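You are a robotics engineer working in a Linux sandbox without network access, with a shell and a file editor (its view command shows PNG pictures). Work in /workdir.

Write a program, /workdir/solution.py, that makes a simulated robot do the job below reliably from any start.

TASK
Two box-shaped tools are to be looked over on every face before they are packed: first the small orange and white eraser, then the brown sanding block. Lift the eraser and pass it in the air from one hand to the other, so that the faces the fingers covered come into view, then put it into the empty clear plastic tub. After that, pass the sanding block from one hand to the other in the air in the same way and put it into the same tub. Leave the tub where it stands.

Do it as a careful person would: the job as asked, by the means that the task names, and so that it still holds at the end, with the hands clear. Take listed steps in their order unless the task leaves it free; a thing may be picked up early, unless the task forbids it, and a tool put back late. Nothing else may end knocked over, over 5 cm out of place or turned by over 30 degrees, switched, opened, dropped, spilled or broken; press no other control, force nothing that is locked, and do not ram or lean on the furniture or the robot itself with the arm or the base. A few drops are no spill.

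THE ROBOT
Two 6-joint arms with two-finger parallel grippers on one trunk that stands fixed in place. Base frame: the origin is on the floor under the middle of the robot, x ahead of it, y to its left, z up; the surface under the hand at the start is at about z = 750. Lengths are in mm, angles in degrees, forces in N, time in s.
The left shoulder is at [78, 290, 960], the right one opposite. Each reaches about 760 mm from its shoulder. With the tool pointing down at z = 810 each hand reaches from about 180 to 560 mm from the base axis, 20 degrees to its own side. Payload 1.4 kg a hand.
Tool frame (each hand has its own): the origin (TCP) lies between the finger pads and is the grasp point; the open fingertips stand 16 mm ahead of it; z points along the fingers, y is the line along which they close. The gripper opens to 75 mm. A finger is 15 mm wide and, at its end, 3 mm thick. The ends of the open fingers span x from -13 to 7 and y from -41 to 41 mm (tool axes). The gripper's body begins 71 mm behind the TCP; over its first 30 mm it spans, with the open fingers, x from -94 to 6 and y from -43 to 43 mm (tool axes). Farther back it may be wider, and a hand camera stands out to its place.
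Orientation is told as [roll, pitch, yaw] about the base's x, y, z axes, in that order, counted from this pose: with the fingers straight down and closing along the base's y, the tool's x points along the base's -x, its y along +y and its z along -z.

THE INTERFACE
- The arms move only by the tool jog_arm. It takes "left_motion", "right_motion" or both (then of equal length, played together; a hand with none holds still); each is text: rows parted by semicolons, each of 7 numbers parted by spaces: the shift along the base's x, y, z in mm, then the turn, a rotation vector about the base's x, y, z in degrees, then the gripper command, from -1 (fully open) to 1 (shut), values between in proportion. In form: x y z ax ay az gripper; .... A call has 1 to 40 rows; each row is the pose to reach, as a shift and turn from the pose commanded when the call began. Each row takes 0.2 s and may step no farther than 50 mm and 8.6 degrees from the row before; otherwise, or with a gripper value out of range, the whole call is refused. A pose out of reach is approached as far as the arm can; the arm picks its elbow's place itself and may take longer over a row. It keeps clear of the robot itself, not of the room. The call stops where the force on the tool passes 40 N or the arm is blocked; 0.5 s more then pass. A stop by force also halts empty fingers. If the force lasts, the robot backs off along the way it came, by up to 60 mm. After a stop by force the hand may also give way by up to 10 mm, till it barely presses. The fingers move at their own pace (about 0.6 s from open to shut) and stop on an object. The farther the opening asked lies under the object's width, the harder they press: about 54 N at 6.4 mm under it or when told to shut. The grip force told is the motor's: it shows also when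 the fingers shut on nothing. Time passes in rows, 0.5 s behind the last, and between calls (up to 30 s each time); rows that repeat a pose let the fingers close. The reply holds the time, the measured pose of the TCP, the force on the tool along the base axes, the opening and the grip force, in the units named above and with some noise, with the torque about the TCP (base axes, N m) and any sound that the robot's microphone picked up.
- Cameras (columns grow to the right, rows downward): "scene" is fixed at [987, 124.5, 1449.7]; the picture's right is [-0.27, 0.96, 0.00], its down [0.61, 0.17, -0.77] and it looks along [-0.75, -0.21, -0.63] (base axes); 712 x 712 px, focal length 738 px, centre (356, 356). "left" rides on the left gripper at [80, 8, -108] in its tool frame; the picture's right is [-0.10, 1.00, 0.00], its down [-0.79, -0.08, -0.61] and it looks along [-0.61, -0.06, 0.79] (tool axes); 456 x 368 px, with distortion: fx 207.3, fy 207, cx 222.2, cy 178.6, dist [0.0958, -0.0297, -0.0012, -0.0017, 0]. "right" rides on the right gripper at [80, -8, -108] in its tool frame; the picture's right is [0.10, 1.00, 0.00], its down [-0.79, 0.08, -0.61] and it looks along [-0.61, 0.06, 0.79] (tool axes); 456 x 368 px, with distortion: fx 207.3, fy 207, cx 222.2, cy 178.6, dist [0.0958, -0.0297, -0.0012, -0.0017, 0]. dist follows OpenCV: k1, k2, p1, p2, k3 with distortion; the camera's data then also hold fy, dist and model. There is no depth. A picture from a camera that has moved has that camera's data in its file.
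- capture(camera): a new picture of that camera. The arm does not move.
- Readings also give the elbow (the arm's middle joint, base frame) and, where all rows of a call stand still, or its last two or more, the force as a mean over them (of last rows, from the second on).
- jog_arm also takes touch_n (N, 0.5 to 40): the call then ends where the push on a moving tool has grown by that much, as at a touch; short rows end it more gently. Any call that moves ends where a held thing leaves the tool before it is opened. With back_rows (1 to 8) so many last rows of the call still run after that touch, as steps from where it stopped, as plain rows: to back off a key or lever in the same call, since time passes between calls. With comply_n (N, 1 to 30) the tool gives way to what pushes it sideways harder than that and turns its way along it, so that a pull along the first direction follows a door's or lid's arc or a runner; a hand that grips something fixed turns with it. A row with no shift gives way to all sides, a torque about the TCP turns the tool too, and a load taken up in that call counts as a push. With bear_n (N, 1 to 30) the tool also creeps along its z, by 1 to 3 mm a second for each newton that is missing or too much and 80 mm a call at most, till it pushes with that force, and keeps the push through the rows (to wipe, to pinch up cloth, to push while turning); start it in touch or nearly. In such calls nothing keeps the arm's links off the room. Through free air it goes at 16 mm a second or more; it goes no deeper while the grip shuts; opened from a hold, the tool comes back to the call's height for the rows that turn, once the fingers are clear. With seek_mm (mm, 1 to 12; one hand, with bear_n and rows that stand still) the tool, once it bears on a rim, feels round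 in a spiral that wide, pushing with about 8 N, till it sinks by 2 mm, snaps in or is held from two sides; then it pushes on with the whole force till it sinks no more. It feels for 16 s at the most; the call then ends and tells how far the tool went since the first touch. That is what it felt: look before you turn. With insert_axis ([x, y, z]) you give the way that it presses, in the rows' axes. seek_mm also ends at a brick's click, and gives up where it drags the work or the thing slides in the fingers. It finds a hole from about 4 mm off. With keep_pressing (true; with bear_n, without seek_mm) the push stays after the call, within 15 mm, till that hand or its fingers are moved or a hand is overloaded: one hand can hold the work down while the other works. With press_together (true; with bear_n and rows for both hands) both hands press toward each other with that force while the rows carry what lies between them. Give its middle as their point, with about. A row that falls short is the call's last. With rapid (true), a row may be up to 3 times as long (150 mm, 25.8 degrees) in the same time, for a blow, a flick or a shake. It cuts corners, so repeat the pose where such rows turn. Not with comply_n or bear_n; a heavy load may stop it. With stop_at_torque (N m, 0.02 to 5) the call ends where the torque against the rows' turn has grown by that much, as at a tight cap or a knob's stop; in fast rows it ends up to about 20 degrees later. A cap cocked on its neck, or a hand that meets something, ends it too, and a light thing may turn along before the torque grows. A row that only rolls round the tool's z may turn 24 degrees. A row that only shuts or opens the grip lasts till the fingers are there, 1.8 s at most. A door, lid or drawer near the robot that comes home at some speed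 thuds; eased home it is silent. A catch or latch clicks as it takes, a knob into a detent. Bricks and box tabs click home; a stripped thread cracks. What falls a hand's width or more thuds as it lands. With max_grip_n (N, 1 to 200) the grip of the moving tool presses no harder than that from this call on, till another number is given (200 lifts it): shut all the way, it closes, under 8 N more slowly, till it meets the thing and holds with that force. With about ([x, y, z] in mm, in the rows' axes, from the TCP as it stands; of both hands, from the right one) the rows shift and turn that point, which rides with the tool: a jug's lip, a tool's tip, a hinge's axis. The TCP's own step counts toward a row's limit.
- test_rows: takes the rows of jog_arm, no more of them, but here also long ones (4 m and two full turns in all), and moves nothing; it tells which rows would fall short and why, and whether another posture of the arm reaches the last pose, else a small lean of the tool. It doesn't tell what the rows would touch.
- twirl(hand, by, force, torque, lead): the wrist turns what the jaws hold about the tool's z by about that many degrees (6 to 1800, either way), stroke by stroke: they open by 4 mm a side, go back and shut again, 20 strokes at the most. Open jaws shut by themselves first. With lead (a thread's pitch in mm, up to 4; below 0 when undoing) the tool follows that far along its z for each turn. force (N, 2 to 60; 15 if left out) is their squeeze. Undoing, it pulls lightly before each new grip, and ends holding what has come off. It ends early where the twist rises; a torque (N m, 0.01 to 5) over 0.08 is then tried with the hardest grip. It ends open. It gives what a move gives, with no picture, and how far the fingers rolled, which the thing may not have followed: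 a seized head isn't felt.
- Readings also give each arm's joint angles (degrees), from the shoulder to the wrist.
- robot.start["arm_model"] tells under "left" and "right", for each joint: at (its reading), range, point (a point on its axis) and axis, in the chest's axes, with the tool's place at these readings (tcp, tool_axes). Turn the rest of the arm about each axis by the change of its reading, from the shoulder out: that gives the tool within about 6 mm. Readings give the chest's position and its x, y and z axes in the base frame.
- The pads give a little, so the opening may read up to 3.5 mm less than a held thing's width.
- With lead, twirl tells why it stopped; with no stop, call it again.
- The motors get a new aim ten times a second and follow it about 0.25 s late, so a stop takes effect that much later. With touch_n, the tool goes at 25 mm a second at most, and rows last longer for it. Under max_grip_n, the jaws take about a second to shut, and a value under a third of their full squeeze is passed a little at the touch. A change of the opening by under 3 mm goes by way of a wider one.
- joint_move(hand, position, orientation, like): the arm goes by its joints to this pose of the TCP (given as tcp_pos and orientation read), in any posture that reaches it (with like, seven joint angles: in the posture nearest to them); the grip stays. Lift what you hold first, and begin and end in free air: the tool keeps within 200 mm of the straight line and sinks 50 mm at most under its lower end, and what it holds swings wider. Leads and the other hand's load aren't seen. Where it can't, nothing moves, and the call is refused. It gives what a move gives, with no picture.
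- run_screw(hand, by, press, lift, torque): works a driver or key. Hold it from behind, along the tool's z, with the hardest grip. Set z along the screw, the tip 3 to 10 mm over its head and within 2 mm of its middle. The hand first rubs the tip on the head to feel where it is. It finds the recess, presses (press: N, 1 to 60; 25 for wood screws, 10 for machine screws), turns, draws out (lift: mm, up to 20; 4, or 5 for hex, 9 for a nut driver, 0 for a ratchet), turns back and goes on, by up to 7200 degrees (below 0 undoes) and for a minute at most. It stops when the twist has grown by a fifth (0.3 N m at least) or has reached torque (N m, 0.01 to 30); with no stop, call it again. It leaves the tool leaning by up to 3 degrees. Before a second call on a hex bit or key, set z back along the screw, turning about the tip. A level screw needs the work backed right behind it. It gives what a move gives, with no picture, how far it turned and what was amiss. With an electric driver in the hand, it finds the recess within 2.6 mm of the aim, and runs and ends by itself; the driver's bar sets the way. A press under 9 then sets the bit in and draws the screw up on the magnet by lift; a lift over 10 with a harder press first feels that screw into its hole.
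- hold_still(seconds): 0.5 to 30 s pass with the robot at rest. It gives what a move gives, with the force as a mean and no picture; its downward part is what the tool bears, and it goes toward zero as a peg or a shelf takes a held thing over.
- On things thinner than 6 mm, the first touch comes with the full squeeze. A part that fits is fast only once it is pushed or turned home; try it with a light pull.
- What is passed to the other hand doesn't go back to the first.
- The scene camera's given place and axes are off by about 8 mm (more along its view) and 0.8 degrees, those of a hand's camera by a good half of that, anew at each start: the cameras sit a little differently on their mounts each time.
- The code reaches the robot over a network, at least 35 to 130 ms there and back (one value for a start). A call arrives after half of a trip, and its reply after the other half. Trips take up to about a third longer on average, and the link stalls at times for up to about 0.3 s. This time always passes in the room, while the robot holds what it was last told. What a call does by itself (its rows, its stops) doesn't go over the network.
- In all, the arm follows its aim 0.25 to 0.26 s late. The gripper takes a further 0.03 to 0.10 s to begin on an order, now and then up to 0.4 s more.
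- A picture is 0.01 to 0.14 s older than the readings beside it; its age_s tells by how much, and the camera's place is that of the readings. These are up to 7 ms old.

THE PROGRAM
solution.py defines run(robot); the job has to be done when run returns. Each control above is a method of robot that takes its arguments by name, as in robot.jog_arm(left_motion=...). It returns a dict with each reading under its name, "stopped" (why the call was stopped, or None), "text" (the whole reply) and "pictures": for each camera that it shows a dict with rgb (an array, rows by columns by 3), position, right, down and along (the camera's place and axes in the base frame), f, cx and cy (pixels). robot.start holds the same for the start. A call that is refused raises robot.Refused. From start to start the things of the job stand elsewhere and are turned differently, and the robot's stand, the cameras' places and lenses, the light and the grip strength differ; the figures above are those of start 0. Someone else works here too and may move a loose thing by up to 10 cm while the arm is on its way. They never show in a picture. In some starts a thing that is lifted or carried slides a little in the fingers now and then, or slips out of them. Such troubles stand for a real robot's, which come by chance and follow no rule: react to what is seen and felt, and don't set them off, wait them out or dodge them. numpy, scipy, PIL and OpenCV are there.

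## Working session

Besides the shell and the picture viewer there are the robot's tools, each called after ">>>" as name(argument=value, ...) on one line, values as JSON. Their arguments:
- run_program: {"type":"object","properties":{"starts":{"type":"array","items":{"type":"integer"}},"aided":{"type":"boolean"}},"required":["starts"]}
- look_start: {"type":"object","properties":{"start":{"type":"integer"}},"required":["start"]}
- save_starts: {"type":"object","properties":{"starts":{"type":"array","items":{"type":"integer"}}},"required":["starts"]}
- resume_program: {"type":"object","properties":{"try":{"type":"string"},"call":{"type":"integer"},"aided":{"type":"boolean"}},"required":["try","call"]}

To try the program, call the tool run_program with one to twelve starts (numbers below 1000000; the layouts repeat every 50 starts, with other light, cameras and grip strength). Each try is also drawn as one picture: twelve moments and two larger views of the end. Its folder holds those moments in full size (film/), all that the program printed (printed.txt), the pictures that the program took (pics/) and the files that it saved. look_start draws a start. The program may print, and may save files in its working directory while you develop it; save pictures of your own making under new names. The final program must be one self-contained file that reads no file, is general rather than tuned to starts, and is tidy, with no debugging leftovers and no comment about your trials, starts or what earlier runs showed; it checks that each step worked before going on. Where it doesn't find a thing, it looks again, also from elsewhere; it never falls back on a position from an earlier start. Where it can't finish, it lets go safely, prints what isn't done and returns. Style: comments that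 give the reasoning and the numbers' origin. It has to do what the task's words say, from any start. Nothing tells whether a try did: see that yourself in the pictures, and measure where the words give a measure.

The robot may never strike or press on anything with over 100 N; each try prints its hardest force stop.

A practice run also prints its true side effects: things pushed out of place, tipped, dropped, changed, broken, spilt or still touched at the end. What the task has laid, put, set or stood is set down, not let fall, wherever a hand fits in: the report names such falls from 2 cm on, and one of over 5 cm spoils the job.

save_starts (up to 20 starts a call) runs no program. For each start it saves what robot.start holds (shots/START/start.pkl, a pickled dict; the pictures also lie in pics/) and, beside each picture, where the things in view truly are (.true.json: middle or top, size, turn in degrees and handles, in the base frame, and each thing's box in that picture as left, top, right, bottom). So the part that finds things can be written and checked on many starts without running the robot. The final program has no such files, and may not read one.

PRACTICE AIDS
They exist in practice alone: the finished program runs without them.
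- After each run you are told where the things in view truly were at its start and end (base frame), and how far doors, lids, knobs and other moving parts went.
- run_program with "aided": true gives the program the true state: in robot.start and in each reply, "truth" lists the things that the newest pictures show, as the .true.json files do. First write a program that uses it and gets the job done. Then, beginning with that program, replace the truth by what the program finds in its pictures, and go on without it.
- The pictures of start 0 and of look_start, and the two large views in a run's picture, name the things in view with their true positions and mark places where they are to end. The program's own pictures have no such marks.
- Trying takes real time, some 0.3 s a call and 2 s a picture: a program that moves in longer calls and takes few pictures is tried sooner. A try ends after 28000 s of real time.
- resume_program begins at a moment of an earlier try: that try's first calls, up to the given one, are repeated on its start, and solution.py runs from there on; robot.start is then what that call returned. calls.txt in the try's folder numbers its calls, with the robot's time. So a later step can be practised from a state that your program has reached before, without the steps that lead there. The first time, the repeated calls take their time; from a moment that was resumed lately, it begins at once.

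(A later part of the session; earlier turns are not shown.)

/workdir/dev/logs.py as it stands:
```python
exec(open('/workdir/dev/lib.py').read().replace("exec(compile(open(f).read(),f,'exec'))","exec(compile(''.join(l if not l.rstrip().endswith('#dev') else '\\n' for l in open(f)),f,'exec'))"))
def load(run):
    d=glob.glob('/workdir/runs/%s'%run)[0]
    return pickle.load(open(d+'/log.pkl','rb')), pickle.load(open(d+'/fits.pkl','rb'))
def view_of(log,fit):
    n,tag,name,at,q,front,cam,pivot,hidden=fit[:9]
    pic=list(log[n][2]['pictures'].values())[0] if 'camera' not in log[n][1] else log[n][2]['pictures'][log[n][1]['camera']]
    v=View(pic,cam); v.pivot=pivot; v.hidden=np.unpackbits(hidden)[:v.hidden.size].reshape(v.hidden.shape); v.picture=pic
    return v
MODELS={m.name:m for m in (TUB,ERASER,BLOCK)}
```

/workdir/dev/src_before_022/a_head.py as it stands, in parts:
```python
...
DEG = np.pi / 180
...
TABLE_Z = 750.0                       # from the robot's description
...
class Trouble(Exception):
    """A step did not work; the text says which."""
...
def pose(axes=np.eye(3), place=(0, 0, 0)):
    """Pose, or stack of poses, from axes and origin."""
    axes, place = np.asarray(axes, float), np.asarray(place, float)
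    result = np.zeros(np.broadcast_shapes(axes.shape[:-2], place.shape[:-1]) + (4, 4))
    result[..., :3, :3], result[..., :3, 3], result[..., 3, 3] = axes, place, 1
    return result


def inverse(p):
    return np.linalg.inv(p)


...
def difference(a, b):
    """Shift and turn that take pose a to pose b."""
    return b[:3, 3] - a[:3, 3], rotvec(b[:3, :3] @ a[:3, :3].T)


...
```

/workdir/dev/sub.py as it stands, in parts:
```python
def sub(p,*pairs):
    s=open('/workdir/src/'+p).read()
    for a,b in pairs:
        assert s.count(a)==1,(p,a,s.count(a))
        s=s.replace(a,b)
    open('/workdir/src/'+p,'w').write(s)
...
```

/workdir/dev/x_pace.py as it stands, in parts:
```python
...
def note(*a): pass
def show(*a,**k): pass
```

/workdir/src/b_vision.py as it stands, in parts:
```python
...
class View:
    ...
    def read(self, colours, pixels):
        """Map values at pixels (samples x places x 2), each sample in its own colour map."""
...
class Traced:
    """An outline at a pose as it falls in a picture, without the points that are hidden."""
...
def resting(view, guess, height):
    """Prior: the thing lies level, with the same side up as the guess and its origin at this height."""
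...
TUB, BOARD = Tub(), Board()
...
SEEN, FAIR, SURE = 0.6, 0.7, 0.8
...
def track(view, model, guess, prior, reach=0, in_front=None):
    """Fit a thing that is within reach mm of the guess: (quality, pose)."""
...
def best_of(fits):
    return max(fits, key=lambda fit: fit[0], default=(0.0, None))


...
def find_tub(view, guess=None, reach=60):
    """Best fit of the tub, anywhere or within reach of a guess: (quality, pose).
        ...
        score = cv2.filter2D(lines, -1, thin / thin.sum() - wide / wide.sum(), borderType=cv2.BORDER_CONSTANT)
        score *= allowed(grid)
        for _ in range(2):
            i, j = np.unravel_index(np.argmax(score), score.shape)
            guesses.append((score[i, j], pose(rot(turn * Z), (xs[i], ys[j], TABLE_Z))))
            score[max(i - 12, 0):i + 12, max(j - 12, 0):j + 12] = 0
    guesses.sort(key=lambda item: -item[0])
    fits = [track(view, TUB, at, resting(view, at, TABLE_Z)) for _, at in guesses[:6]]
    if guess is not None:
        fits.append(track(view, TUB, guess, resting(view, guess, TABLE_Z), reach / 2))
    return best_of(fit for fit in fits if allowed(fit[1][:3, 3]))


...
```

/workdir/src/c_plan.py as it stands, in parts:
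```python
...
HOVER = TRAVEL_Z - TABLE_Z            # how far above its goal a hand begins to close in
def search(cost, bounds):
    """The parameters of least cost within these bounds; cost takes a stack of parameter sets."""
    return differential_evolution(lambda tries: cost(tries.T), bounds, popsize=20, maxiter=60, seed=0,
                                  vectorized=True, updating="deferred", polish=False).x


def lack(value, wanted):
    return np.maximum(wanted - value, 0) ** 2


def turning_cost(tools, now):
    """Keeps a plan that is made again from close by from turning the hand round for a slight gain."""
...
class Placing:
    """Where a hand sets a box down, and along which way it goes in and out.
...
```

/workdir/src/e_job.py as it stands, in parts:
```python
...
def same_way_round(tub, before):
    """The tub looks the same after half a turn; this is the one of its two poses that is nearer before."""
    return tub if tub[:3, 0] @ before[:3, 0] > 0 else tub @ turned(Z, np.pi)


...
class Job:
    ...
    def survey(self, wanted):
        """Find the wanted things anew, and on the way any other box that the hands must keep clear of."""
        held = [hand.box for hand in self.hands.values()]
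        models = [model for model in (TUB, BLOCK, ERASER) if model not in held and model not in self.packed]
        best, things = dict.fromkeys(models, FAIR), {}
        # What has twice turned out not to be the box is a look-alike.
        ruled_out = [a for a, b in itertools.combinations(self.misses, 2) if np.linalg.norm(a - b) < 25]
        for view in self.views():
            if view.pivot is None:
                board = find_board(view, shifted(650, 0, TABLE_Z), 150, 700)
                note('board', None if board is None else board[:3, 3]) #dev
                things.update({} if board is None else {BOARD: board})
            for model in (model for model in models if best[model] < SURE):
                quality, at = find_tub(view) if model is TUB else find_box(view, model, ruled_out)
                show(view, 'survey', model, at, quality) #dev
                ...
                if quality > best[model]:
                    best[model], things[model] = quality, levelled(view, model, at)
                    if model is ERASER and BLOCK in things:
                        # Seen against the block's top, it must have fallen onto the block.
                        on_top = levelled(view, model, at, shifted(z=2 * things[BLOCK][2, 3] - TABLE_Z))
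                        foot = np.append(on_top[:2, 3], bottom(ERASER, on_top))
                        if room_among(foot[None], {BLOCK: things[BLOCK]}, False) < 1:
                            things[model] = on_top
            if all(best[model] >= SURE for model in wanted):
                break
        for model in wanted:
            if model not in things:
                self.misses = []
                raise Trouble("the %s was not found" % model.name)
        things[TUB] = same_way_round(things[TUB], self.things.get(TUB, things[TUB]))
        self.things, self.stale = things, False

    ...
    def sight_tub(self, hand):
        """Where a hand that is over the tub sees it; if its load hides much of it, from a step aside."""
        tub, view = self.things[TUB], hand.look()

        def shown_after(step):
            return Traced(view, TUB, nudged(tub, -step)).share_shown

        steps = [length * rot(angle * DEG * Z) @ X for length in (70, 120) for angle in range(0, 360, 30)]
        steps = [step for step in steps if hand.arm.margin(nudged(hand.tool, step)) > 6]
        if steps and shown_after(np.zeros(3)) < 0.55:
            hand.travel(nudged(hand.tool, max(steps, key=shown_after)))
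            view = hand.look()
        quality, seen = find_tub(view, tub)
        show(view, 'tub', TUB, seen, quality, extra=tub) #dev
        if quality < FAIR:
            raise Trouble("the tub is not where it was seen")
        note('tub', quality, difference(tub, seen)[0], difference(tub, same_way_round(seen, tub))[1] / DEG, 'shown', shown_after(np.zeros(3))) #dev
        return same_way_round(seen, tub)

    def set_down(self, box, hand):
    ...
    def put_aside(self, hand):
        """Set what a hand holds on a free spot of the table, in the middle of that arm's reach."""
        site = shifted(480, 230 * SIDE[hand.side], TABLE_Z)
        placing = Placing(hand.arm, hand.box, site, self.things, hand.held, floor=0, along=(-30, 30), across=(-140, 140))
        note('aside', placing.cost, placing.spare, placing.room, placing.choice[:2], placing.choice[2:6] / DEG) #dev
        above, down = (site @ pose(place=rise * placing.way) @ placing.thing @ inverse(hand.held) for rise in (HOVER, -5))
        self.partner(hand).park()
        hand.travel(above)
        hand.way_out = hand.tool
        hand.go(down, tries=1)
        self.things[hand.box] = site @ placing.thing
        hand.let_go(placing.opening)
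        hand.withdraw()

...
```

```bash
cd /workdir; cp -r src dev/src_before_027; cat dev/sub.py; cat > dev/ed.py <<'EOF'
exec(open('/workdir/dev/sub.py').read())
sub('c_plan.py',
('''    """The parameters of least cost within these bounds; cost takes a stack of parameter sets."""
    return differential_evolution(lambda tries: cost(tries.T), bounds, popsize=20, maxiter=60, seed=0,
                                  vectorized=True, updating="deferred", polish=False).x
''','''    """The parameters of least cost within these bounds; cost takes a stack of parameter sets."""
    results = []
    for seed in range(3):
        results.append(differential_evolution(lambda tries: cost(tries.T), bounds, popsize=20, maxiter=60, seed=seed,
                                              vectorized=True, updating="deferred", polish=False))
        # Above this, a margin lacks some mm or degrees, and a fresh search may find a better hollow.
        if results[-1].fun < 25:
            break
    return min(results, key=lambda result: result.fun).x
'''))
sub('e_job.py',
('''        # What has twice turned out not to be the box is a look-alike.
''','''        # Where the box has twice turned out not to be, there is a look-alike, or the scene camera errs widely.
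'''),
('''            if all(best[model] >= SURE for model in wanted):
                break
''','''            if ruled_out and view.pivot is None:
                best = dict.fromkeys(models, FAIR)
            if all(best[model] >= SURE for model in wanted):
                break
'''),
('''        quality, seen = find_tub(view, tub)
        show(view, 'tub', TUB, seen, quality, extra=tub) #dev
        if quality < FAIR:
            raise Trouble("the tub is not where it was seen")
        note('tub', quality, difference(tub, seen)[0], difference(tub, same_way_round(seen, tub))[1] / DEG, 'shown', shown_after(np.zeros(3))) #dev
        return same_way_round(seen, tub)
''','''        # Farther from where it is expected, a fit has to be better to be believed.
        for reach, least in ((60, FAIR), (130, SURE)):
            quality, seen = find_tub(view, tub, reach)
            show(view, 'tub', TUB, seen, quality, extra=tub) #dev
            if quality > least:
                note('tub', quality, difference(tub, seen)[0], difference(tub, same_way_round(seen, tub))[1] / DEG, 'shown', shown_after(np.zeros(3))) #dev
                return same_way_round(seen, tub)
        raise Trouble("the tub is not where it was seen")
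'''))
EOF
python3 dev/ed.py; grep -n "find_tub" src/*.py; cat runs/02[3-6]_start136/printed.txt | head -20; grep -v '    go\|  steer\|travel off' runs/02[3-6]_start136/notes.txt | head -50
```

```text
def sub(p,*pairs):
    s=open('/workdir/src/'+p).read()
    for a,b in pairs:
        assert s.count(a)==1,(p,a,s.count(a))
        s=s.replace(a,b)
    open('/workdir/src/'+p,'w').write(s)
def between(p,a,b,new):
    s=open('/workdir/src/'+p).read()
    assert s.count(a)==1,(p,a,s.count(a))
    i=s.index(a); j=s.index(b,i)
    open('/workdir/src/'+p,'w').write(s[:i]+new+s[j:])
src/b_vision.py:627:def find_tub(view, guess=None, reach=60):
src/e_job.py:82:                quality, at = find_tub(view) if model is TUB else find_box(view, model, ruled_out)
src/e_job.py:258:            quality, seen = find_tub(view, tub, reach)
The sanding block is not where it was seen.
The sanding block is not where it was seen.
The sanding block is not where it was seen.
The sanding block is not where it was seen.
The sanding block has shifted in the left hand.
The sanding block has shifted in the right hand.
Done: the eraser was passed from hand to hand and is in the tub.
Done: the sanding block was passed from hand to hand and is in the tub.
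[0] left mount 0.87
[0] right mount 0.82
[3] board [562.   0. 750.]
[3] survey tub 0.93 (array([330.2, -36.6, 750. ]), 2)
[3] survey sanding block 1.00 (array([386.6, 311.4, 765. ]), 2)
[3] survey eraser 0.86 (array([ 501.9, -197.4,  756. ]), 2)
[3] grasps [('left', np.float64(730.4), -12, 13), ('right', np.float64(1.5), 22, 28)]
[6] hover 1.00 [ 26.7 -13.6  -1.6] [ 1.4  2.8 -3. ]
[6] nearboard [  -2.  -197.4    0. ]
[6] neartub 0.00 [0. 0. 0.]
[6] grasp right 4.38 17.77 27.41 [ 4.8 -1.8] [0.9 0. ]
[11] watch eraser 1.00 [ 1.6 -1.5  2.8] [ 1.3 -0.7  0.2]
[14] watch eraser 1.00 [ 0.6 -2.1  1.1] [ 0.3 -0.1 -0.2]
[16] watch eraser 1.00 [ 0.1 -0.1 -0.8] [-0.3 -0.1  0.1]
[18] watch eraser 1.00 [-0.5  1.9 -0. ] [0.5 0.2 0.4]
[20] watch eraser 1.00 [ 0.1  0.1 -0.5] [-0.6  0.1 -0.1]
[21] closed right 21.10 [17.7 -0.  12.9]
[22] lift [0. 0. 0.] 34.44 34.44
[24] passing 32.82 18.62 13.76 [ -9.4 -23.2  16.9   0.   -0.1   0.3] pitch 0.50 [10.3  0.   8.1]
[29] pass 120.00 0.99 [ 6.9 -5.3 -9.8] [-3.7  3.1  1.9]
[31] pass 75.00 0.98 [-3.7  8.8 14.6] [0.  0.1 5.4]
[34] watch eraser 0.98 [-2.  -0.6  1. ] [ 0.2  2.  -2.5]
[36] watch eraser 0.98 [0.1 1.7 5.1] [-0.9 -1.9  5.8]
[40] watch eraser 0.99 [-2.7 -1.3 -1.5] [ 1.2  0.3 -5.9]
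[45] watch eraser 0.94 [ 1.7 -1.1  0.8] [-0.4  1.2  2. ]
[47] closed left 10.80 [ 9.9 -0.  10. ]
[52] placing 29.01 30.68 11.38 [22.8 26.3] [179.6  -4.9  -1.9  10.9] 0.79 floor 4.00
[54] tub 0.97 [ 30.9 -15.4   0.8] [1.7 2.7 4.4] shown 0.75
[54] placing 30.65 22.48 11.20 [32.1 26.6] [179.1  13.9  -3.8  10.6] 0.93 floor 4.00
[57] watch tub 0.91 [ 3.  -0.8  0.9] [-0.  -0.3  0.4]
[59] watch tub 0.94 [-0.5 -4.3  1.1] [-0.2 -0.  -0.2]
[66] after 0.99 0.92 [ 9.7 31.5 -4.9] [32.1 26.6 17.9] 1
[68] board [562.   0. 750.]
[68] survey tub 0.92 (array([330.1, -36.6, 750. ]), 2)
[68] survey sanding block 1.00 (array([386.6, 311.3, 765. ]), 2)
[68] grasps [('left', np.float64(0.0), 30, 56), ('right', np.float64(3820.6), -47, 11)]
[71] hover 0.48 [16.9 -2.5 28.4] [-56.   62.2   4.6]
[71] TROUBLE the sanding block is not where it was seen
[74] board [562.   0. 750.]
[74] survey tub 0.92 (array([330.1, -36.6, 750. ]), 2)
[74] survey sanding block 1.00 (array([386.6, 311.3, 765. ]), 2)
[74] grasps [('left', np.float64(0.0), 30, 56), ('right', np.float64(3821.3), -47, 11)]
[76] hover 0.35 [-11.    6.   -1.5] [0.1 0.  4.9]
[76] TROUBLE the sanding block is not where it was seen
[79] board [562.   0. 750.]
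[79] survey tub 0.91 (array([330.1, -36.6, 750. ]), 2)
[79] survey sanding block 1.00 (array([386.6, 311.3, 765. ]), 2)
[79] grasps [('left', np.float64(0.0), 30, 56), ('right', np.float64(3797.5), -46, 11)]
[81] hover 0.35 [-6.6  1.8 -0.3] [1.2 1.  5.5]
[81] TROUBLE the sanding block is not where it was seen
```

```bash
cd /workdir; cat > dev/ed.py <<'EOF'
exec(open('/workdir/dev/sub.py').read())
sub('b_vision.py',
('''    if guess is not None:
        fits.append(track(view, TUB, guess, resting(view, guess, TABLE_Z), reach / 2))
''','''    if guess is None:
        # A few lines at the picture's rim may fit a small part of the tub by chance.
        return best_of((quality * min(1.0, Traced(view, TUB, at).share_shown / 0.5), at) for quality, at in fits)
    fits.append(track(view, TUB, guess, resting(view, guess, TABLE_Z), reach / 2))
'''))
sub('e_job.py',
('''        placing = Placing(hand.arm, hand.box, site, self.things, hand.held, floor=0, along=(-30, 30), across=(-140, 140))
''','''        placing = Placing(hand.arm, hand.box, site, self.things, hand.held,
                          floor=0, along=(-30, 30), across=(-140, 140))
'''),
('''        above, down = (site @ pose(place=rise * placing.way) @ placing.thing @ inverse(hand.held) for rise in (HOVER, -5))
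''','''        above, down = (site @ pose(place=rise * placing.way) @ placing.thing @ inverse(hand.held)
                       for rise in (HOVER, -5))
'''))
EOF
python3 dev/ed.py; ./build.sh dev/spy.py; cat src/[a-y]_*.py | grep -v '#dev$' | awk 'length>120{print FILENAME": "length": "$0}'
```

```text
(no output)
```

>>> run_program(starts=[136,137,107,108,109,110,150,151,152,153,154,155], aided=true)

```text
start 136: the program ran to its end; ended at 293 s after 164 calls; force stops 0; side effects: none; picture: runs/027_start136/film.png
truly, at the start (base frame, mm): eraser middle [530.0, -215.0, 756.0], turned -94.0 degrees; scrap tub middle [367.0, -61.0, 785.0], turned -6.0 degrees; sanding block middle [424.0, 270.0, 765.0], turned -51.0 degrees
truly, at the end (base frame, mm): eraser middle [345.0, -90.0, 765.0], turned 171.0 degrees; scrap tub middle [367.0, -61.0, 785.0], turned -6.0 degrees; sanding block middle [359.0, -53.0, 785.0], turned 167.0 degrees; pot of red poster paint middle [350.0, 660.0, 771.0], turned 90.0 degrees; wooden box lid middle [700.0, -576.0, 819.0], turned to -0.0 degrees (shut 0.0, open 100.0)
truly, parts that move: wooden box lid turns from 0 (shut) to 100 (open) degrees: -0 at the start, -0 to -0 on the way, -0 at the end
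The sanding block is not where it was seen.
The sanding block is not where it was seen.
The sanding block is not where the left hand last saw it.
The sanding block has shifted in the right hand.
Done: the eraser was passed from hand to hand and is in the tub.
Done: the sanding block was passed from hand to hand and is in the tub.

start 137: the program ran to its end; ended at 286 s after 151 calls; force stops 0; side effects: none; picture: runs/027_start137/film.png
truly, at the start (base frame, mm): eraser middle [638.0, -321.0, 756.0], turned -134.0 degrees; scrap tub middle [476.0, -42.0, 785.0], turned -118.0 degrees; sanding block middle [479.0, 166.0, 765.0], turned -178.0 degrees
truly, at the end (base frame, mm): eraser middle [487.0, -78.0, 765.0], turned 67.0 degrees; scrap tub middle [476.0, -42.0, 785.0], turned -118.0 degrees; sanding block middle [471.0, -32.0, 785.0], turned 51.0 degrees; pot of red poster paint middle [450.0, 660.0, 771.0], turned 90.0 degrees; pot of green poster paint middle [450.0, 750.0, 771.0], turned 90.0 degrees; flat paint brush middle [525.0, 740.0, 755.0], turned 92.0 degrees; unpainted foam flower head middle [619.0, 661.0, 759.0], turned 104.0 degrees
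truly, parts that move: wooden box lid turns from 0 (shut) to 100 (open) degrees: -0 at the start, -0 to -0 on the way, -0 at the end
The eraser could not be passed as it was held.
Done: the eraser was passed from hand to hand and is in the tub.
Done: the sanding block was passed from hand to hand and is in the tub.

start 107: the program ran to its end; ended at 231 s after 126 calls; force stops 0; side effects: none; picture: runs/027_start107/film.png
truly, at the start (base frame, mm): eraser middle [477.0, -78.0, 756.0], turned 2.0 degrees; scrap tub middle [490.0, 84.0, 785.0], turned 64.0 degrees; sanding block middle [408.0, 300.0, 765.0], turned 132.0 degrees
truly, at the end (base frame, mm): eraser middle [492.0, 42.0, 765.0], turned -117.0 degrees; scrap tub middle [490.0, 84.0, 785.0], turned 64.0 degrees; sanding block middle [479.0, 95.0, 785.0], turned 48.0 degrees; pot of red poster paint middle [400.0, 760.0, 771.0], turned 90.0 degrees
truly, parts that move: wooden box lid turns from 0 (shut) to 100 (open) degrees: -0 at the start, -0 to -0 on the way, -0 at the end
Done: the eraser was passed from hand to hand and is in the tub.
Done: the sanding block was passed from hand to hand and is in the tub.

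start 108: the program ran to its end; ended at 208 s after 112 calls; force stops 0; side effects: none; picture: runs/027_start108/film.png
truly, at the start (base frame, mm): eraser middle [533.0, -241.0, 756.0], turned 108.0 degrees; scrap tub middle [400.0, -4.0, 785.0], turned -100.0 degrees; sanding block middle [525.0, 216.0, 765.0], turned 150.0 degrees
truly, at the end (base frame, mm): eraser middle [422.0, -30.0, 765.0], turned 79.0 degrees; scrap tub middle [397.0, -4.0, 785.0], turned -100.0 degrees; sanding block middle [390.0, -2.0, 785.0], turned 71.0 degrees
truly, parts that move: wooden box lid turns from 0 (shut) to 100 (open) degrees: -0 at the start, -0 to -0 on the way, -0 at the end
Done: the eraser was passed from hand to hand and is in the tub.
Done: the sanding block was passed from hand to hand and is in the tub.

start 109: the program ran to its end; ended at 207 s after 119 calls; force stops 0; side effects: none; picture: runs/027_start109/film.png
truly, at the start (base frame, mm): eraser middle [421.0, -198.0, 756.0], turned 145.0 degrees; scrap tub middle [409.0, -2.0, 785.0], turned -117.0 degrees; sanding block middle [523.0, 329.0, 765.0], turned 144.0 degrees
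truly, at the end (base frame, mm): eraser middle [430.0, -15.0, 765.0], turned -122.0 degrees; scrap tub middle [409.0, -2.0, 785.0], turned -117.0 degrees; sanding block middle [397.0, 9.0, 785.0], turned 59.0 degrees
truly, parts that move: wooden box lid turns from 0 (shut) to 100 (open) degrees: -0 at the start, -0 to -0 on the way, -0 at the end
Done: the eraser was passed from hand to hand and is in the tub.
Done: the sanding block was passed from hand to hand and is in the tub.

start 110: the program ran to its end; ended at 220 s after 111 calls; force stops 0; side effects: none; picture: runs/027_start110/film.png
truly, at the start (base frame, mm): eraser middle [460.0, -233.0, 756.0], turned -178.0 degrees; scrap tub middle [547.0, -27.0, 785.0], turned -110.0 degrees; sanding block middle [523.0, 321.0, 765.0], turned -12.0 degrees
truly, at the end (base frame, mm): eraser middle [570.0, -60.0, 765.0], turned -124.0 degrees; scrap tub middle [547.0, -27.0, 785.0], turned -110.0 degrees; sanding block middle [541.0, -19.0, 785.0], turned -123.0 degrees; pot of red poster paint middle [450.0, 760.0, 771.0], turned 90.0 degrees
truly, parts that move: wooden box lid turns from 0 (shut) to 100 (open) degrees: -0 at the start, -0 to -0 on the way, -0 at the end
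Done: the eraser was passed from hand to hand and is in the tub.
Done: the sanding block was passed from hand to hand and is in the tub.

start 150: the program ran to its end; ended at 221 s after 125 calls; force stops 0; side effects: none; picture: runs/027_start150/film.png
truly, at the start (base frame, mm): eraser middle [514.0, -190.0, 756.0], turned -60.0 degrees; scrap tub middle [394.0, 1.0, 785.0], turned -64.0 degrees; sanding block middle [443.0, 223.0, 765.0], turned -13.0 degrees
truly, at the end (base frame, mm): scrap tub middle [394.0, 1.0, 785.0], turned -64.0 degrees; sanding block middle [408.0, 11.0, 785.0], turned -64.0 degrees; wooden box lid middle [700.0, -476.0, 819.0], turned to -0.0 degrees (shut 0.0, open 100.0); wooden box middle [700.0, -476.0, 781.0], turned 85.0 degrees; pencil middle [500.0, -790.0, 754.0], turned 96.0 degrees
truly, parts that move: wooden box lid turns from 0 (shut) to 100 (open) degrees: -0 at the start, -0 to -0 on the way, -0 at the end
Done: the eraser was passed from hand to hand and is in the tub.
Done: the sanding block was passed from hand to hand and is in the tub.

start 151: the program ran to its end; ended at 195 s after 112 calls; force stops 0; side effects: none; picture: runs/027_start151/film.png
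truly, at the start (base frame, mm): eraser middle [403.0, -166.0, 756.0], turned 142.0 degrees; scrap tub middle [426.0, 9.0, 785.0], turned 178.0 degrees; sanding block middle [411.0, 276.0, 765.0], turned -1.0 degrees; foam offcut middle [679.0, 251.0, 819.0], turned 96.0 degrees; foam offcut middle [678.0, 133.0, 789.0], turned 2.0 degrees
truly, at the end (base frame, mm): eraser middle [432.0, -19.0, 765.0], turned -1.0 degrees; scrap tub middle [426.0, 9.0, 785.0], turned 178.0 degrees; sanding block middle [431.0, 24.0, 785.0], turned 180.0 degrees; pot of red poster paint middle [350.0, 710.0, 771.0], turned 90.0 degrees; pot of green poster paint middle [350.0, 800.0, 771.0], turned 90.0 degrees; flat paint brush middle [425.0, 790.0, 755.0], turned 92.0 degrees; wooden box lid middle [700.0, -526.0, 819.0], turned to -0.0 degrees (shut 0.0, open 100.0)
truly, parts that move: wooden box lid turns from 0 (shut) to 100 (open) degrees: -0 at the start, -0 to -0 on the way, -0 at the end
Done: the eraser was passed from hand to hand and is in the tub.
Done: the sanding block was passed from hand to hand and is in the tub.

start 152: the program ran to its end; ended at 218 s after 125 calls; force stops 0; side effects: none; picture: runs/027_start152/film.png
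truly, at the start (base frame, mm): eraser middle [445.0, -271.0, 756.0], turned 143.0 degrees; scrap tub middle [475.0, -34.0, 785.0], turned 75.0 degrees; sanding block middle [547.0, 263.0, 765.0], turned -150.0 degrees
truly, at the end (base frame, mm): eraser middle [489.0, -74.0, 765.0], turned 74.0 degrees; scrap tub middle [475.0, -34.0, 785.0], turned 75.0 degrees; sanding block middle [466.0, -29.0, 785.0], turned 59.0 degrees
truly, parts that move: wooden box lid turns from 0 (shut) to 100 (open) degrees: -0 at the start, -0 to -0 on the way, -0 at the end
The sanding block has shifted in the left hand.
Done: the eraser was passed from hand to hand and is in the tub.
Done: the sanding block was passed from hand to hand and is in the tub.

start 153: the program ran to its end; ended at 250 s after 132 calls; force stops 0; side effects: none; picture: runs/027_start153/film.png
truly, at the start (base frame, mm): eraser middle [583.0, -227.0, 756.0], turned 159.0 degrees; scrap tub middle [462.0, -34.0, 785.0], turned -142.0 degrees; sanding block middle [491.0, 292.0, 765.0], turned 85.0 degrees
truly, at the end (base frame, mm): eraser middle [461.0, -69.0, 765.0], turned 40.0 degrees; scrap tub middle [462.0, -34.0, 785.0], turned -142.0 degrees; sanding block middle [456.0, -16.0, 785.0], turned 37.0 degrees
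truly, parts that move: wooden box lid turns from 0 (shut) to 100 (open) degrees: -0 at the start, -0 to -0 on the way, -0 at the end
The eraser could not be passed as it was held.
Done: the eraser was passed from hand to hand and is in the tub.
Done: the sanding block was passed from hand to hand and is in the tub.

start 154: the program ran to its end; ended at 241 s after 138 calls; force stops 0; side effects: none; picture: runs/027_start154/film.png
truly, at the start (base frame, mm): eraser middle [466.0, -195.0, 756.0], turned -94.0 degrees; scrap tub middle [566.0, -18.0, 785.0], turned 2.0 degrees; sanding block middle [457.0, 200.0, 765.0], turned 117.0 degrees
truly, at the end (base frame, mm): eraser middle [522.0, -45.0, 765.0], turned 5.0 degrees; scrap tub middle [566.0, -18.0, 785.0], turned 2.0 degrees; sanding block middle [556.0, -9.0, 785.0], turned 2.0 degrees
truly, parts that move: wooden box lid turns from 0 (shut) to 100 (open) degrees: -0 at the start, -0 to -0 on the way, -0 at the end
The sanding block has shifted in the left hand.
Done: the eraser was passed from hand to hand and is in the tub.
Done: the sanding block was passed from hand to hand and is in the tub.

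start 155: the program ran to its end; ended at 245 s after 126 calls; force stops 0; side effects: none; picture: runs/027_start155/film.png
truly, at the start (base frame, mm): eraser middle [460.0, -291.0, 756.0], turned 122.0 degrees; scrap tub middle [490.0, -33.0, 785.0], turned 12.0 degrees; sanding block middle [507.0, 150.0, 765.0], turned 78.0 degrees
truly, at the end (base frame, mm): eraser middle [474.0, -65.0, 765.0], turned 12.0 degrees; scrap tub middle [490.0, -33.0, 785.0], turned 12.0 degrees; sanding block middle [494.0, -21.0, 785.0], turned -170.0 degrees
truly, parts that move: wooden box lid turns from 0 (shut) to 100 (open) degrees: -0 at the start, -0 to -0 on the way, -0 at the end
Done: the eraser was passed from hand to hand and is in the tub.
Done: the sanding block was passed from hand to hand and is in the tub.
```

```bash
cd /workdir; python3 dev/audit.py 'runs/027_*' 2>&1 | tail -40; for s in 137 153 108; do echo == $s; grep -v '    go\|  steer\|travel off\|watch' runs/027_start$s/notes.txt | cut -c1-170 | head -40; done
```

```text
== 137
[0] left mount 0.91
[0] right mount 0.86
[3] board [700.   0. 750.]
[3] survey tub 0.72 (array([481.8, -19.3, 750. ]), 2)
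[3] survey sanding block 0.97 (array([486.5, 194.9, 765. ]), 2)
[3] survey eraser 0.67 (array([ 648.5, -304.1,  756. ]), 2)
[5] survey tub 0.65 (array([ 660.2, -158.8,  750. ]), 2)
[5] survey eraser 0.20 (array([587.9, 582.8, 761. ]), 1)
[7] survey tub 0.48 (array([575.3, 317.2, 750. ]), 2)
[7] survey eraser 0.49 (array([749.7, 361. , 756. ]), 2)
[9] survey tub 0.65 (array([687. ,  98.8, 750. ]), 2)
[9] survey eraser 0.47 (array([ 624.5, -292.3,  761. ]), 1)
[11] survey tub 0.93 (array([460.1, -35.5, 750. ]), 2)
[11] survey eraser 0.91 (array([ 604.9, -292.4,  756. ]), 2)
[11] grasps [('left', np.float64(8720.3), -78, 30), ('right', np.float64(14.7), 19, 44)]
[15] hover 0.99 [ 29.  -25.9   1.3] [ 2.3  1.  -5.6]
[15] nearboard None
[15] neartub 0.73 [-16.1  32.4   7.1]
[15] grasp right 25.19 14.56 39.83 [-35.   2.] [1. 0.]
[26] closed right 20.80 [22.4  0.  -1.7]
[27] lift [0. 0. 0.] 64.95 64.95
[29] passing 146.55 6.65 5.77 [ 7.7 71.9 47.7  0.3 -0.3  0.2] pitch -2.89 [21.3  0.   8. ]
[29] aside 0.00 55.32 57.97 [28.5 -0. ] [21.8  3.  -0.  -0. ]
[33] TROUBLE the eraser could not be passed as it was held
[34] grasps [('left', np.float64(5463.5), -59, 13), ('right', np.float64(1.6), 27, 50)]
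[37] hover 0.97 [ 5.8  1.6 -1.4] [ 2.2 -0.3 -1.8]
[37] nearboard [ -28. -230.   -0.]
[37] neartub 0.80 [23.   1.1  6.2]
[37] grasp right 1.50 26.92 50.24 [-9.1  0.1] [1. 0.]
[43] closed right 21.00 [20.9  0.   7.7]
[44] lift [0. 0. 0.] 53.66 53.66
[46] passing 64.70 13.23 13.30 [-9.3 -6.1 29.9  0.  -0.2  0.3] pitch -2.89 [13.7  0.   7.7]
[51] pass 120.00 1.00 [ 20.5 -16.7 -23.4] [-6.3  2.  -0.4]
[53] pass 75.00 0.99 [-4.4 12.9 13.1] [-10.   -1.4   0.1]
[68] closed left 10.70 [14.9 -0.   6.8]
[73] placing 36.09 18.16 11.13 [-32.2 -25.5] [-0.7 10.9  0.9 11.3] 0.97 floor 4.00
[75] tub 0.94 [ 6.  -1.6 -2.5] [ 0.3  4.9 -0.6] shown 0.72
[75] placing 47.94 15.56 10.98 [-31.2 -25.6] [-0.2 -7.6  2.4 14.9] 1.00 floor 4.00
[85] after 0.89 0.82 [-27.  -27.7  14.1] [-31.2 -25.6  17.4] 1
[87] board [700.   0. 750.]
== 153
[0] left mount 0.79
[0] right mount 0.88
[3] board [660.   0. 750.]
[3] survey tub 0.87 (array([485.1, -31.5, 750. ]), 2)
[3] survey sanding block 0.93 (array([520.3, 292.8, 765. ]), 2)
[3] survey eraser 0.98 (array([ 602.7, -225.7,  756. ]), 2)
[3] grasps [('left', np.float64(3150.2), -37, -3), ('right', np.float64(13.7), 20, 13)]
[6] hover 1.00 [-28.3  -7.2  -9.3] [-0.2  5.7  2.3]
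[6] nearboard [  -4.  -225.7    0. ]
[6] neartub 0.00 [0. 0. 0.]
[6] grasp right 22.10 38.75 10.95 [-35.   -1.6] [0.9 0. ]
[18] closed right 21.00 [21.7 -0.  -0.6]
[19] lift [0. 0. 0.] 25.24 25.24
[21] passing 147.15 6.29 5.27 [13.6 61.4 43.3  0.3 -0.3  0.2] pitch -13.93 [21.3  0.   8. ]
[21] aside 0.00 52.35 60.09 [20.  0.] [ 6.5 -2.2 -0.  -0. ]
[25] TROUBLE the eraser could not be passed as it was held
[26] grasps [('left', np.float64(3186.6), -41, 6), ('right', np.float64(1.3), 27, 50)]
[29] hover 1.00 [-8.6  2.2 -2.8] [-0.4  5.3 -0.2]
[29] nearboard [ -24. -230.    0.]
[29] neartub 0.88 [-24.1  -7.6  -1.6]
[29] grasp right 2.73 25.51 49.67 [-12.2  -0.1] [1. 0.]
[34] closed right 20.90 [20.1 -0.   7. ]
[35] lift [0. 0. 0.] 70.99 70.99
[37] passing 78.62 12.22 12.10 [-9.1  3.6 42.7 -0.1 -0.2  0.3] pitch -13.93 [22.9  0.   3.8]
[42] pass 120.00 1.00 [-25.9  -1.4  26.8] [ 0.1 -2.6 -2.4]
[44] pass 75.00 1.00 [  2.6  -5.1 -10.1] [ 3.3 -2.2 -1.9]
[56] closed left 11.00 [21.5 -0.   5. ]
[61] placing 36.42 14.77 11.38 [-22.2 -26.1] [ 0.  -1.9 -1.7 12. ] 0.95 floor 4.00
[63] tub 0.96 [-26.2   7.1  -1.3] [ 2.5  2.8 -2.4] shown 0.80
[63] placing 35.19 17.29 11.35 [-21.  -26.1] [ -0.  -24.1  -1.8  12.1] 1.00 floor 4.00
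[72] after 0.95 0.98 [-21.6 -29.3  15.3] [-21.  -26.1  17. ] 1
[74] board [660.   0. 750.]
[74] survey tub 0.85 (array([485. , -31.5, 750. ]), 2)
[74] survey sanding block 0.96 (array([520.2, 292.9, 765. ]), 2)
[74] grasps [('left', np.float64(1.7), 23, 55), ('right', np.float64(2542.4), -32, 0)]
[77] hover 1.00 [-29.9  -0.2  -2.4] [ 1.3  2.3 -1. ]
[77] nearboard [  6.  292.9  -0. ]
[77] neartub 1.00 [-6.2 -8.1  1.3]
[77] grasp left 1.55 23.07 54.96 [ 0.2 -2.3] [1. 0.]
[84] closed left 61.40 [28.5 -0.   6. ]
== 108
[0] left mount 0.80
[0] right mount 0.89
[3] board [630.   0. 750.]
[3] survey tub 0.89 (array([385.6,  10. , 750. ]), 2)
[3] survey sanding block 1.00 (array([513.3, 233. , 765. ]), 2)
[3] survey eraser 1.00 (array([ 522.7, -229.8,  756. ]), 2)
[3] grasps [('left', np.float64(2390.2), -34, 12), ('right', np.float64(2.2), 21, 49)]
[6] hover 1.00 [ 13.4 -12.4   4. ] [-2.5 -1.9 -0.9]
[6] nearboard [  -2.  -229.8    0. ]
[6] neartub 0.58 [1.3 6.  1.3]
[6] grasp right 2.13 21.14 49.64 [0.8 1.4] [1. 0.]
[16] closed right 20.90 [20.  -0.  10.6]
[17] lift [0. 0. 0.] 57.76 57.76
[19] passing 41.40 17.05 13.09 [ -9.8 -12.3  27.8  -0.1  -0.1   0.3] pitch -7.90 [11.4  0.   7.3]
[24] pass 120.00 1.00 [ 12.7  -6.7 -10.1] [ 0.3 -0.8 -0.8]
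[26] pass 75.00 1.00 [ 2.  -1.  -7.1] [ 0.5  0.6 -1.4]
[35] closed left 11.00 [13.2 -0.   7.2]
[40] load left 0.73 [-0.1  0.   4.5] [ 0.  13.7  0. ] op 10.80
[40] placing 43.22 45.63 10.95 [-25.  -24.8] [179.1  -3.1  -0.5 -12. ] 0.87 floor 4.00
[42] load left 0.62 [-2.3  0.   6.8] [ 0.  12.7  0. ] op 10.80
[42] tub 0.91 [ 13.3 -13.8   1. ] [-1.1  1.7 -0.4] shown 0.64
[42] placing 40.09 40.52 10.76 [-27.  -25.3] [179.   -3.4   0.  -11.9] 0.88 floor 4.00
[53] after 0.99 0.86 [-36.8 -33.3   0.2] [-27.  -25.3  17.8] 1
[55] board [630.   0. 750.]
[55] survey tub 0.89 (array([382.7,   9.8, 750. ]), 2)
[55] survey sanding block 1.00 (array([513.4, 233.1, 765. ]), 2)
[55] grasps [('left', np.float64(2.1), 26, 22), ('right', np.float64(5580.9), -59, 45)]
[58] hover 1.00 [ 11.1 -16.4  -0.6] [1.6 2.  0.2]
[58] nearboard [ -4.  233.1   0. ]
[58] neartub 0.90 [ 2.7 -7.7 -2. ]
[58] grasp left 3.98 25.68 26.04 [-15.1  -0.6] [1. 0.]
[65] closed left 61.50 [27.2  0.  -1. ]
[66] lift [0. 0. 0.] 43.60 43.60
[68] passing 72.83 12.52 13.39 [-7.4 -0.5 37.7  0.1 -0.2 -0.3] pitch -12.17 [25.9 -0.   4.8]
[73] pass 120.00 1.00 [-1.9  0.6 -6. ] [-0.3  0.5 -1.1]
[75] pass 75.00 1.00 [ 2.2  2.  -3.7] [-2.2  0.6 -2.3]
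[85] closed right 29.40 [28.2 -0.   5.4]
[90] placing 1.52 26.45 20.52 [4.5 5.8] [-11.5 -14.9  -1.8  -0.9] 1.00 floor 4.00
[94] tub 0.95 [ 11.2 -10.7   7.4] [ 2.1 -1.2 -1.9] shown 0.71
[94] placing 1.14 27.70 20.95 [4.3 6. ] [-10.5   3.9  -1.1  -1.7] 1.00 floor 4.00
```

View /workdir/runs/027_start150/film.png

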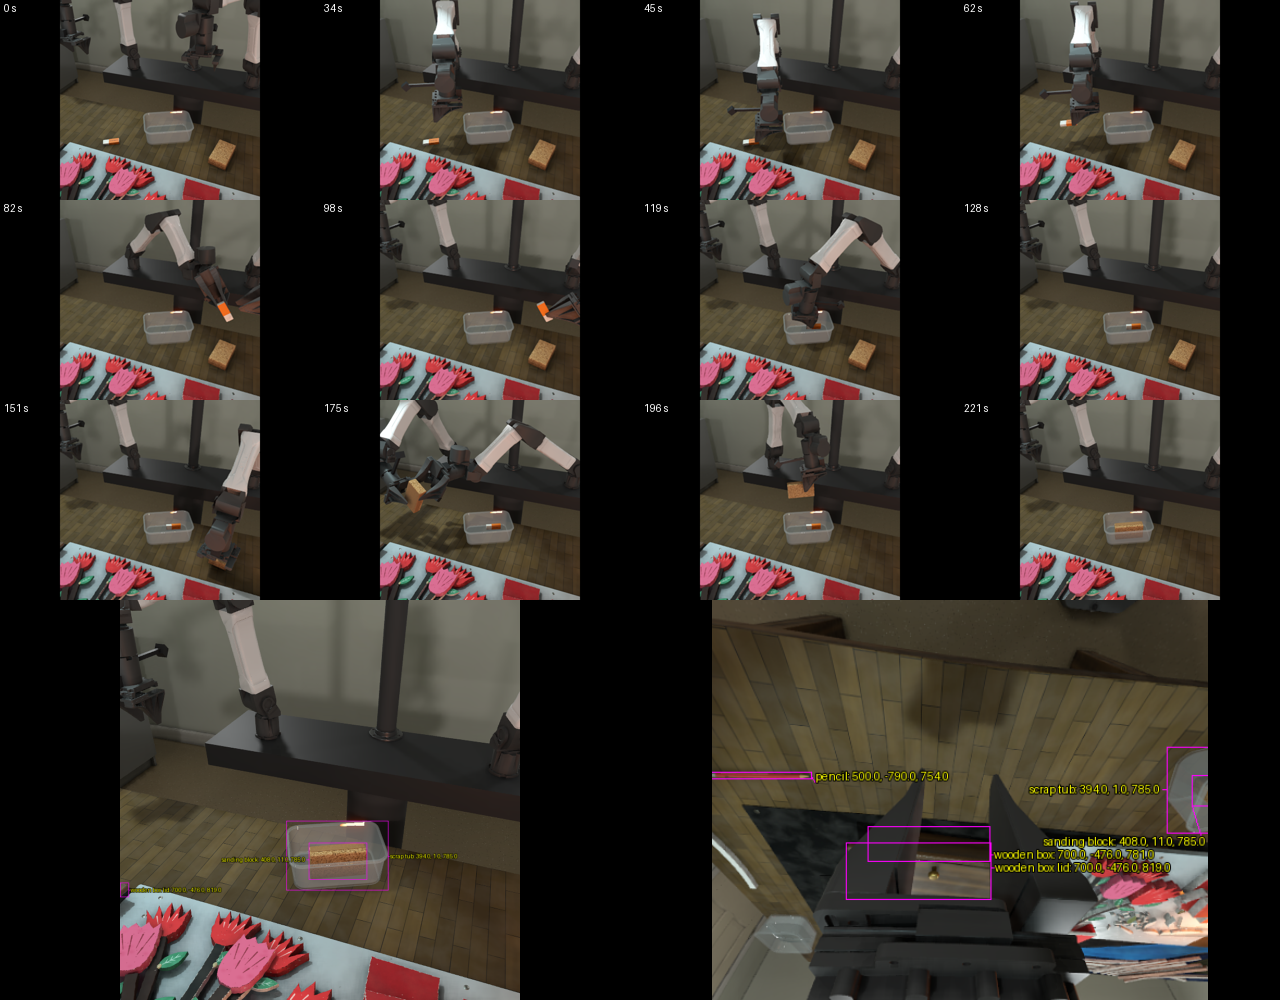

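```bash
cd /workdir; cat dev/audit.py | head -50; python3 dev/audit.py '027_*' 2>&1 | tail -40
```

```text
exec(open('/workdir/dev/logs.py').read())
np.set_printoptions(precision=0,suppress=True,linewidth=200)
for run in sorted(sum((glob.glob('/workdir/runs/'+a) for a in sys.argv[1:]),[])):
    try: log,fits=load(run.split('/')[-1])
    except Exception: continue
    T=[]; cur={}
    for name,k,r in log:
        cur=dict(cur); cur.update({t['name']:t for t in r.get('truth',[])}); T.append(cur)
    grip={'left':-1,'right':-1}; out=[]; fmax=(0,0)
    for n,(name,k,r) in enumerate(log):
        for s in SIDE:
            if s+'_force' in r and np.linalg.norm(r[s+'_force'])>fmax[0]: fmax=(np.linalg.norm(r[s+'_force']),n)
            m=k.get(s+'_motion')
            if not m: continue
            g=float(m.split(';')[-1].split()[-1])
            if g!=grip[s] and (g==1 or grip[s]==1):
                b='eraser' if min(r[s+'_opening'],log[n-1][2].get(s+'_opening',99) if 'pictures' not in log[n-1][2] or s+'_opening' in log[n-1][2] else 99)<25 else 'sanding block'
                if b not in T[n-1]: grip[s]=g; continue
                a,c=T[n-1][b],T[n][b]; mv=np.linalg.norm(np.subtract(a['centre'],c['centre']))
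                foot=a.get('foot_top_z',[np.nan])[0]
                if g==1: out.append('%d %s%s shut mv%.0f'%(n,s[0],b[0],mv))
                elif foot<800 and not (b[0]=='s' and foot<752): out.append('%d %s%s DOWN foot%.0f tilt%s mv%.0f'%(n,s[0],b[0],foot-754,a.get('tilt'),mv))
                else: out.append('%d %s%s open mv%.0f'%(n,s[0],b[0],mv))
            grip[s]=g
    tubs=np.array([t['scrap tub']['centre'] for t in T if 'scrap tub' in t])
    st=open(run+'/notes.txt').read().count('STALL')
    print(run[-11:],'tub %.0f'%np.linalg.norm(tubs-tubs[0],axis=1).max(),'F %.0f@%d'%fmax,'stalls',st,'|',' | '.join(out))
27_start107 tub 0 F 15@120 stalls 0 | 23 re shut mv0 | 40 le shut mv0 | 42 rs open mv0 | 62 le DOWN foot0 tilt96 mv4 | 78 ls shut mv1 | 100 rs shut mv0 | 102 ls open mv0 | 122 rs DOWN foot3 tilt88 mv11
27_start108 tub 3 F 11@100 stalls 0 | 16 re shut mv0 | 35 le shut mv2 | 37 rs open mv0 | 51 le DOWN foot1 tilt79 mv2 | 65 ls shut mv0 | 85 rs shut mv1 | 87 ls open mv0 | 108 rs DOWN foot1 tilt91 mv2
27_start109 tub 0 F 11@112 stalls 0 | 16 re shut mv2 | 33 le shut mv1 | 35 rs open mv0 | 50 le DOWN foot0 tilt79 mv5 | 72 ls shut mv2 | 90 rs shut mv0 | 92 ls open mv0 | 115 rs DOWN foot1 tilt90 mv4
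27_start110 tub 0 F 12@47 stalls 0 | 19 re shut mv6 | 35 le shut mv0 | 37 rs open mv0 | 50 le DOWN foot3 tilt64 mv10 | 67 ls shut mv1 | 85 rs shut mv0 | 87 ls open mv0 | 107 rs DOWN foot7 tilt83 mv15
27_start136 tub 0 F 12@52 stalls 1 | 18 re shut mv1 | 44 le shut mv1 | 46 rs open mv0 | 62 le DOWN foot0 tilt98 mv4 | 111 ls shut mv2 | 130 rs shut mv1 | 132 ls open mv1 | 160 rs DOWN foot0 tilt92 mv3
27_start137 tub 0 F 13@20 stalls 0 | 26 re shut mv4 | 32 re DOWN foot-4 tilt5 mv1 | 43 re shut mv1 | 68 le shut mv1 | 70 rs open mv0 | 83 le DOWN foot0 tilt104 mv4 | 107 ls shut mv0 | 125 rs shut mv2 | 127 ls open mv0 | 147 rs DOWN foot0 tilt93 mv3
27_start150 tub 0 F 10@31 stalls 1 | 34 re shut mv6 | 53 le shut mv1 | 55 rs open mv0 | 68 le DOWN foot0 tilt99 mv3 | 85 ls shut mv1 | 103 rs shut mv1 | 105 ls open mv0 | 121 rs DOWN foot0 tilt85 mv4
27_start151 tub 0 F 13@95 stalls 0 | 17 re shut mv2 | 33 le shut mv1 | 35 rs open mv0 | 55 le DOWN foot0 tilt100 mv4 | 68 ls shut mv0 | 87 rs shut mv0 | 89 ls open mv0 | 108 rs DOWN foot0 tilt93 mv4
27_start152 tub 0 F 14@55 stalls 0 | 20 re shut mv6 | 42 le shut mv0 | 44 rs open mv0 | 59 le DOWN foot0 tilt104 mv3 | 80 ls shut mv1 | 100 rs shut mv1 | 102 ls open mv0 | 121 rs DOWN foot0 tilt90 mv4
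27_start153 tub 0 F 11@125 stalls 0 | 18 re shut mv1 | 24 re DOWN foot-4 tilt4 mv3 | 34 re shut mv1 | 56 le shut mv0 | 58 rs open mv0 | 70 le DOWN foot0 tilt100 mv3 | 84 ls shut mv1 | 106 rs shut mv1 | 108 ls open mv0 | 128 rs DOWN foot2 tilt95 mv9
27_start154 tub 0 F 16@131 stalls 1 | 32 re shut mv9 | 53 le shut mv2 | 55 rs open mv0 | 72 le DOWN foot0 tilt105 mv4 | 92 ls shut mv1 | 112 rs shut mv1 | 114 ls open mv1 | 134 rs DOWN foot0 tilt97 mv12
27_start155 tub 0 F 14@111 stalls 0 | 27 re shut mv1 | 53 le shut mv0 | 55 rs open mv0 | 69 le DOWN foot0 tilt101 mv4 | 84 ls shut mv2 | 103 rs shut mv0 | 105 ls open mv0 | 122 rs DOWN foot4 tilt94 mv7
```

```bash
cd /workdir; cat > final.sh <<'EOF'
#!/bin/bash
cd /workdir; cat src/[a-y]_*.py | grep -v '#dev$' > solution.py; python3 -c "import ast;ast.parse(open('/workdir/solution.py').read())"
EOF
chmod +x final.sh; ./final.sh; wc solution.py; awk 'length>120' solution.py; grep -n 'note(\|show(\|#dev\|truth\|open(\|pickle\|\.picture\b\|start [0-9]\|trial\|earlier run' solution.py; python3 -m pyflakes solution.py 2>&1 | head; python3 - <<'EOF'
import ast,collections,re
src=open('/workdir/solution.py').read(); t=ast.parse(src)
loads=collections.Counter(); stores=collections.Counter(); al=collections.Counter(); as_=collections.Counter()
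for n in ast.walk(t):
    if isinstance(n,ast.Name): (loads if isinstance(n.ctx,ast.Load) else stores)[n.id]+=1
    elif isinstance(n,ast.Attribute): (al if isinstance(n.ctx,ast.Load) else as_)[n.attr]+=1
    elif isinstance(n,(ast.FunctionDef,ast.ClassDef)): stores[n.name]+=1
    elif isinstance(n,ast.arg): stores[n.arg]+=1
print('unused names',[k for k in stores if not loads[k] and not al[k]])
print('unused attrs',[k for k in as_ if not al[k]])
# per-function unused locals
for f in ast.walk(t):
    if isinstance(f,ast.FunctionDef):
        L={n.id for n in ast.walk(f) if isinstance(n,ast.Name) and isinstance(n.ctx,ast.Load)}
        S={n.id for n in ast.walk(f) if isinstance(n,ast.Name) and isinstance(n.ctx,ast.Store)}|{a.arg for a in f.args.args}
        u=S-L-{'_','self'}
        if u: print(f.name,u)
EOF
sed -n 335,372p solution.py
```

```text
 1763 12124 91714 solution.py
python3.13: No module named pyflakes
unused names ['PAD', '__init__', '_']
unused attrs []
orange_spots {'count'}
outline {'eye'}
outline {'eye'}
check_load {'quality'}
        level = gaussian_filter1d(profile, 4, axis=1)
        fall = -gaussian_filter1d(profile, 1.5, axis=1, order=1)
        ridge = -gaussian_filter1d(profile, 3.5, axis=1, order=2)
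        response = np.where(line[:, None], ridge, np.where(self.either_way[:, None], abs(fall), fall))
        plain = np.where(line[:, None], 0.002 * level,
                         np.where((self.colour == DARK)[:, None], 1.5, 0.06 * level + 0.4))
        peak = np.zeros(response.shape, bool)
        peak[:, 1:-1] = (response[:, 1:-1] > response[:, :-2]) & (response[:, 1:-1] >= response[:, 2:])
        steps = np.abs(np.arange(-count, count + 1)) / (2 * radius)
        # An edge nearer to the far side of a narrow face belongs to that side.
        peak &= (steps <= 1) & ((line | any_side)[:, None] | (offsets > -self.face_width[:, None] / 2))
        best = np.argmax(np.where(peak, response * np.exp(-steps ** 2), -1), 1).clip(1, 2 * count - 1)
        rows = np.arange(len(best))
        a, b, c = (response[rows, best + k] for k in (-1, 0, 1))
        fine = np.clip(0.5 * (a - c) / np.minimum(a - 2 * b + c, -1e-6), -0.5, 0.5)
        strength = np.where(peak[rows, best], np.clip(b / plain[rows, best], 0, 1), 0)
        return offsets[rows, best] + fine * pitch, strength, pitch


def slide(view, model, guesses, reach, sideways=None, in_front=None):
    """The guesses, each moved across the picture by up to reach pixels to where it suits best."""
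    spans = (np.arange(-span, span + 1, 2.0) for span in (sideways or reach, reach))
    shifts = np.array(list(itertools.product(*spans)))
    found = []
    for guess in guesses:
        score = Traced(view, model, guess, in_front).contrast(view, shifts)
        middle = guess[:3, 3]
        ray = view.ray(view.pixels(middle) + shifts[np.argmax(score)])
        found.append((score.max(), pose(guess[:3, :3], view.camera[:3, 3] + ray * view.depth(middle))))
    return sorted(found, key=lambda item: -item[0])


def refine(view, model, at, prior, in_front, radii):
    """Pull a pose onto the picture's edges.  prior(pose) gives its doubts in standard deviations.

    Returns the pose and the share of the outline that then lies on an edge."""
    probes = np.diag([0.05] * 3 + [1e-3] * 3)
    for radius in radii:
```

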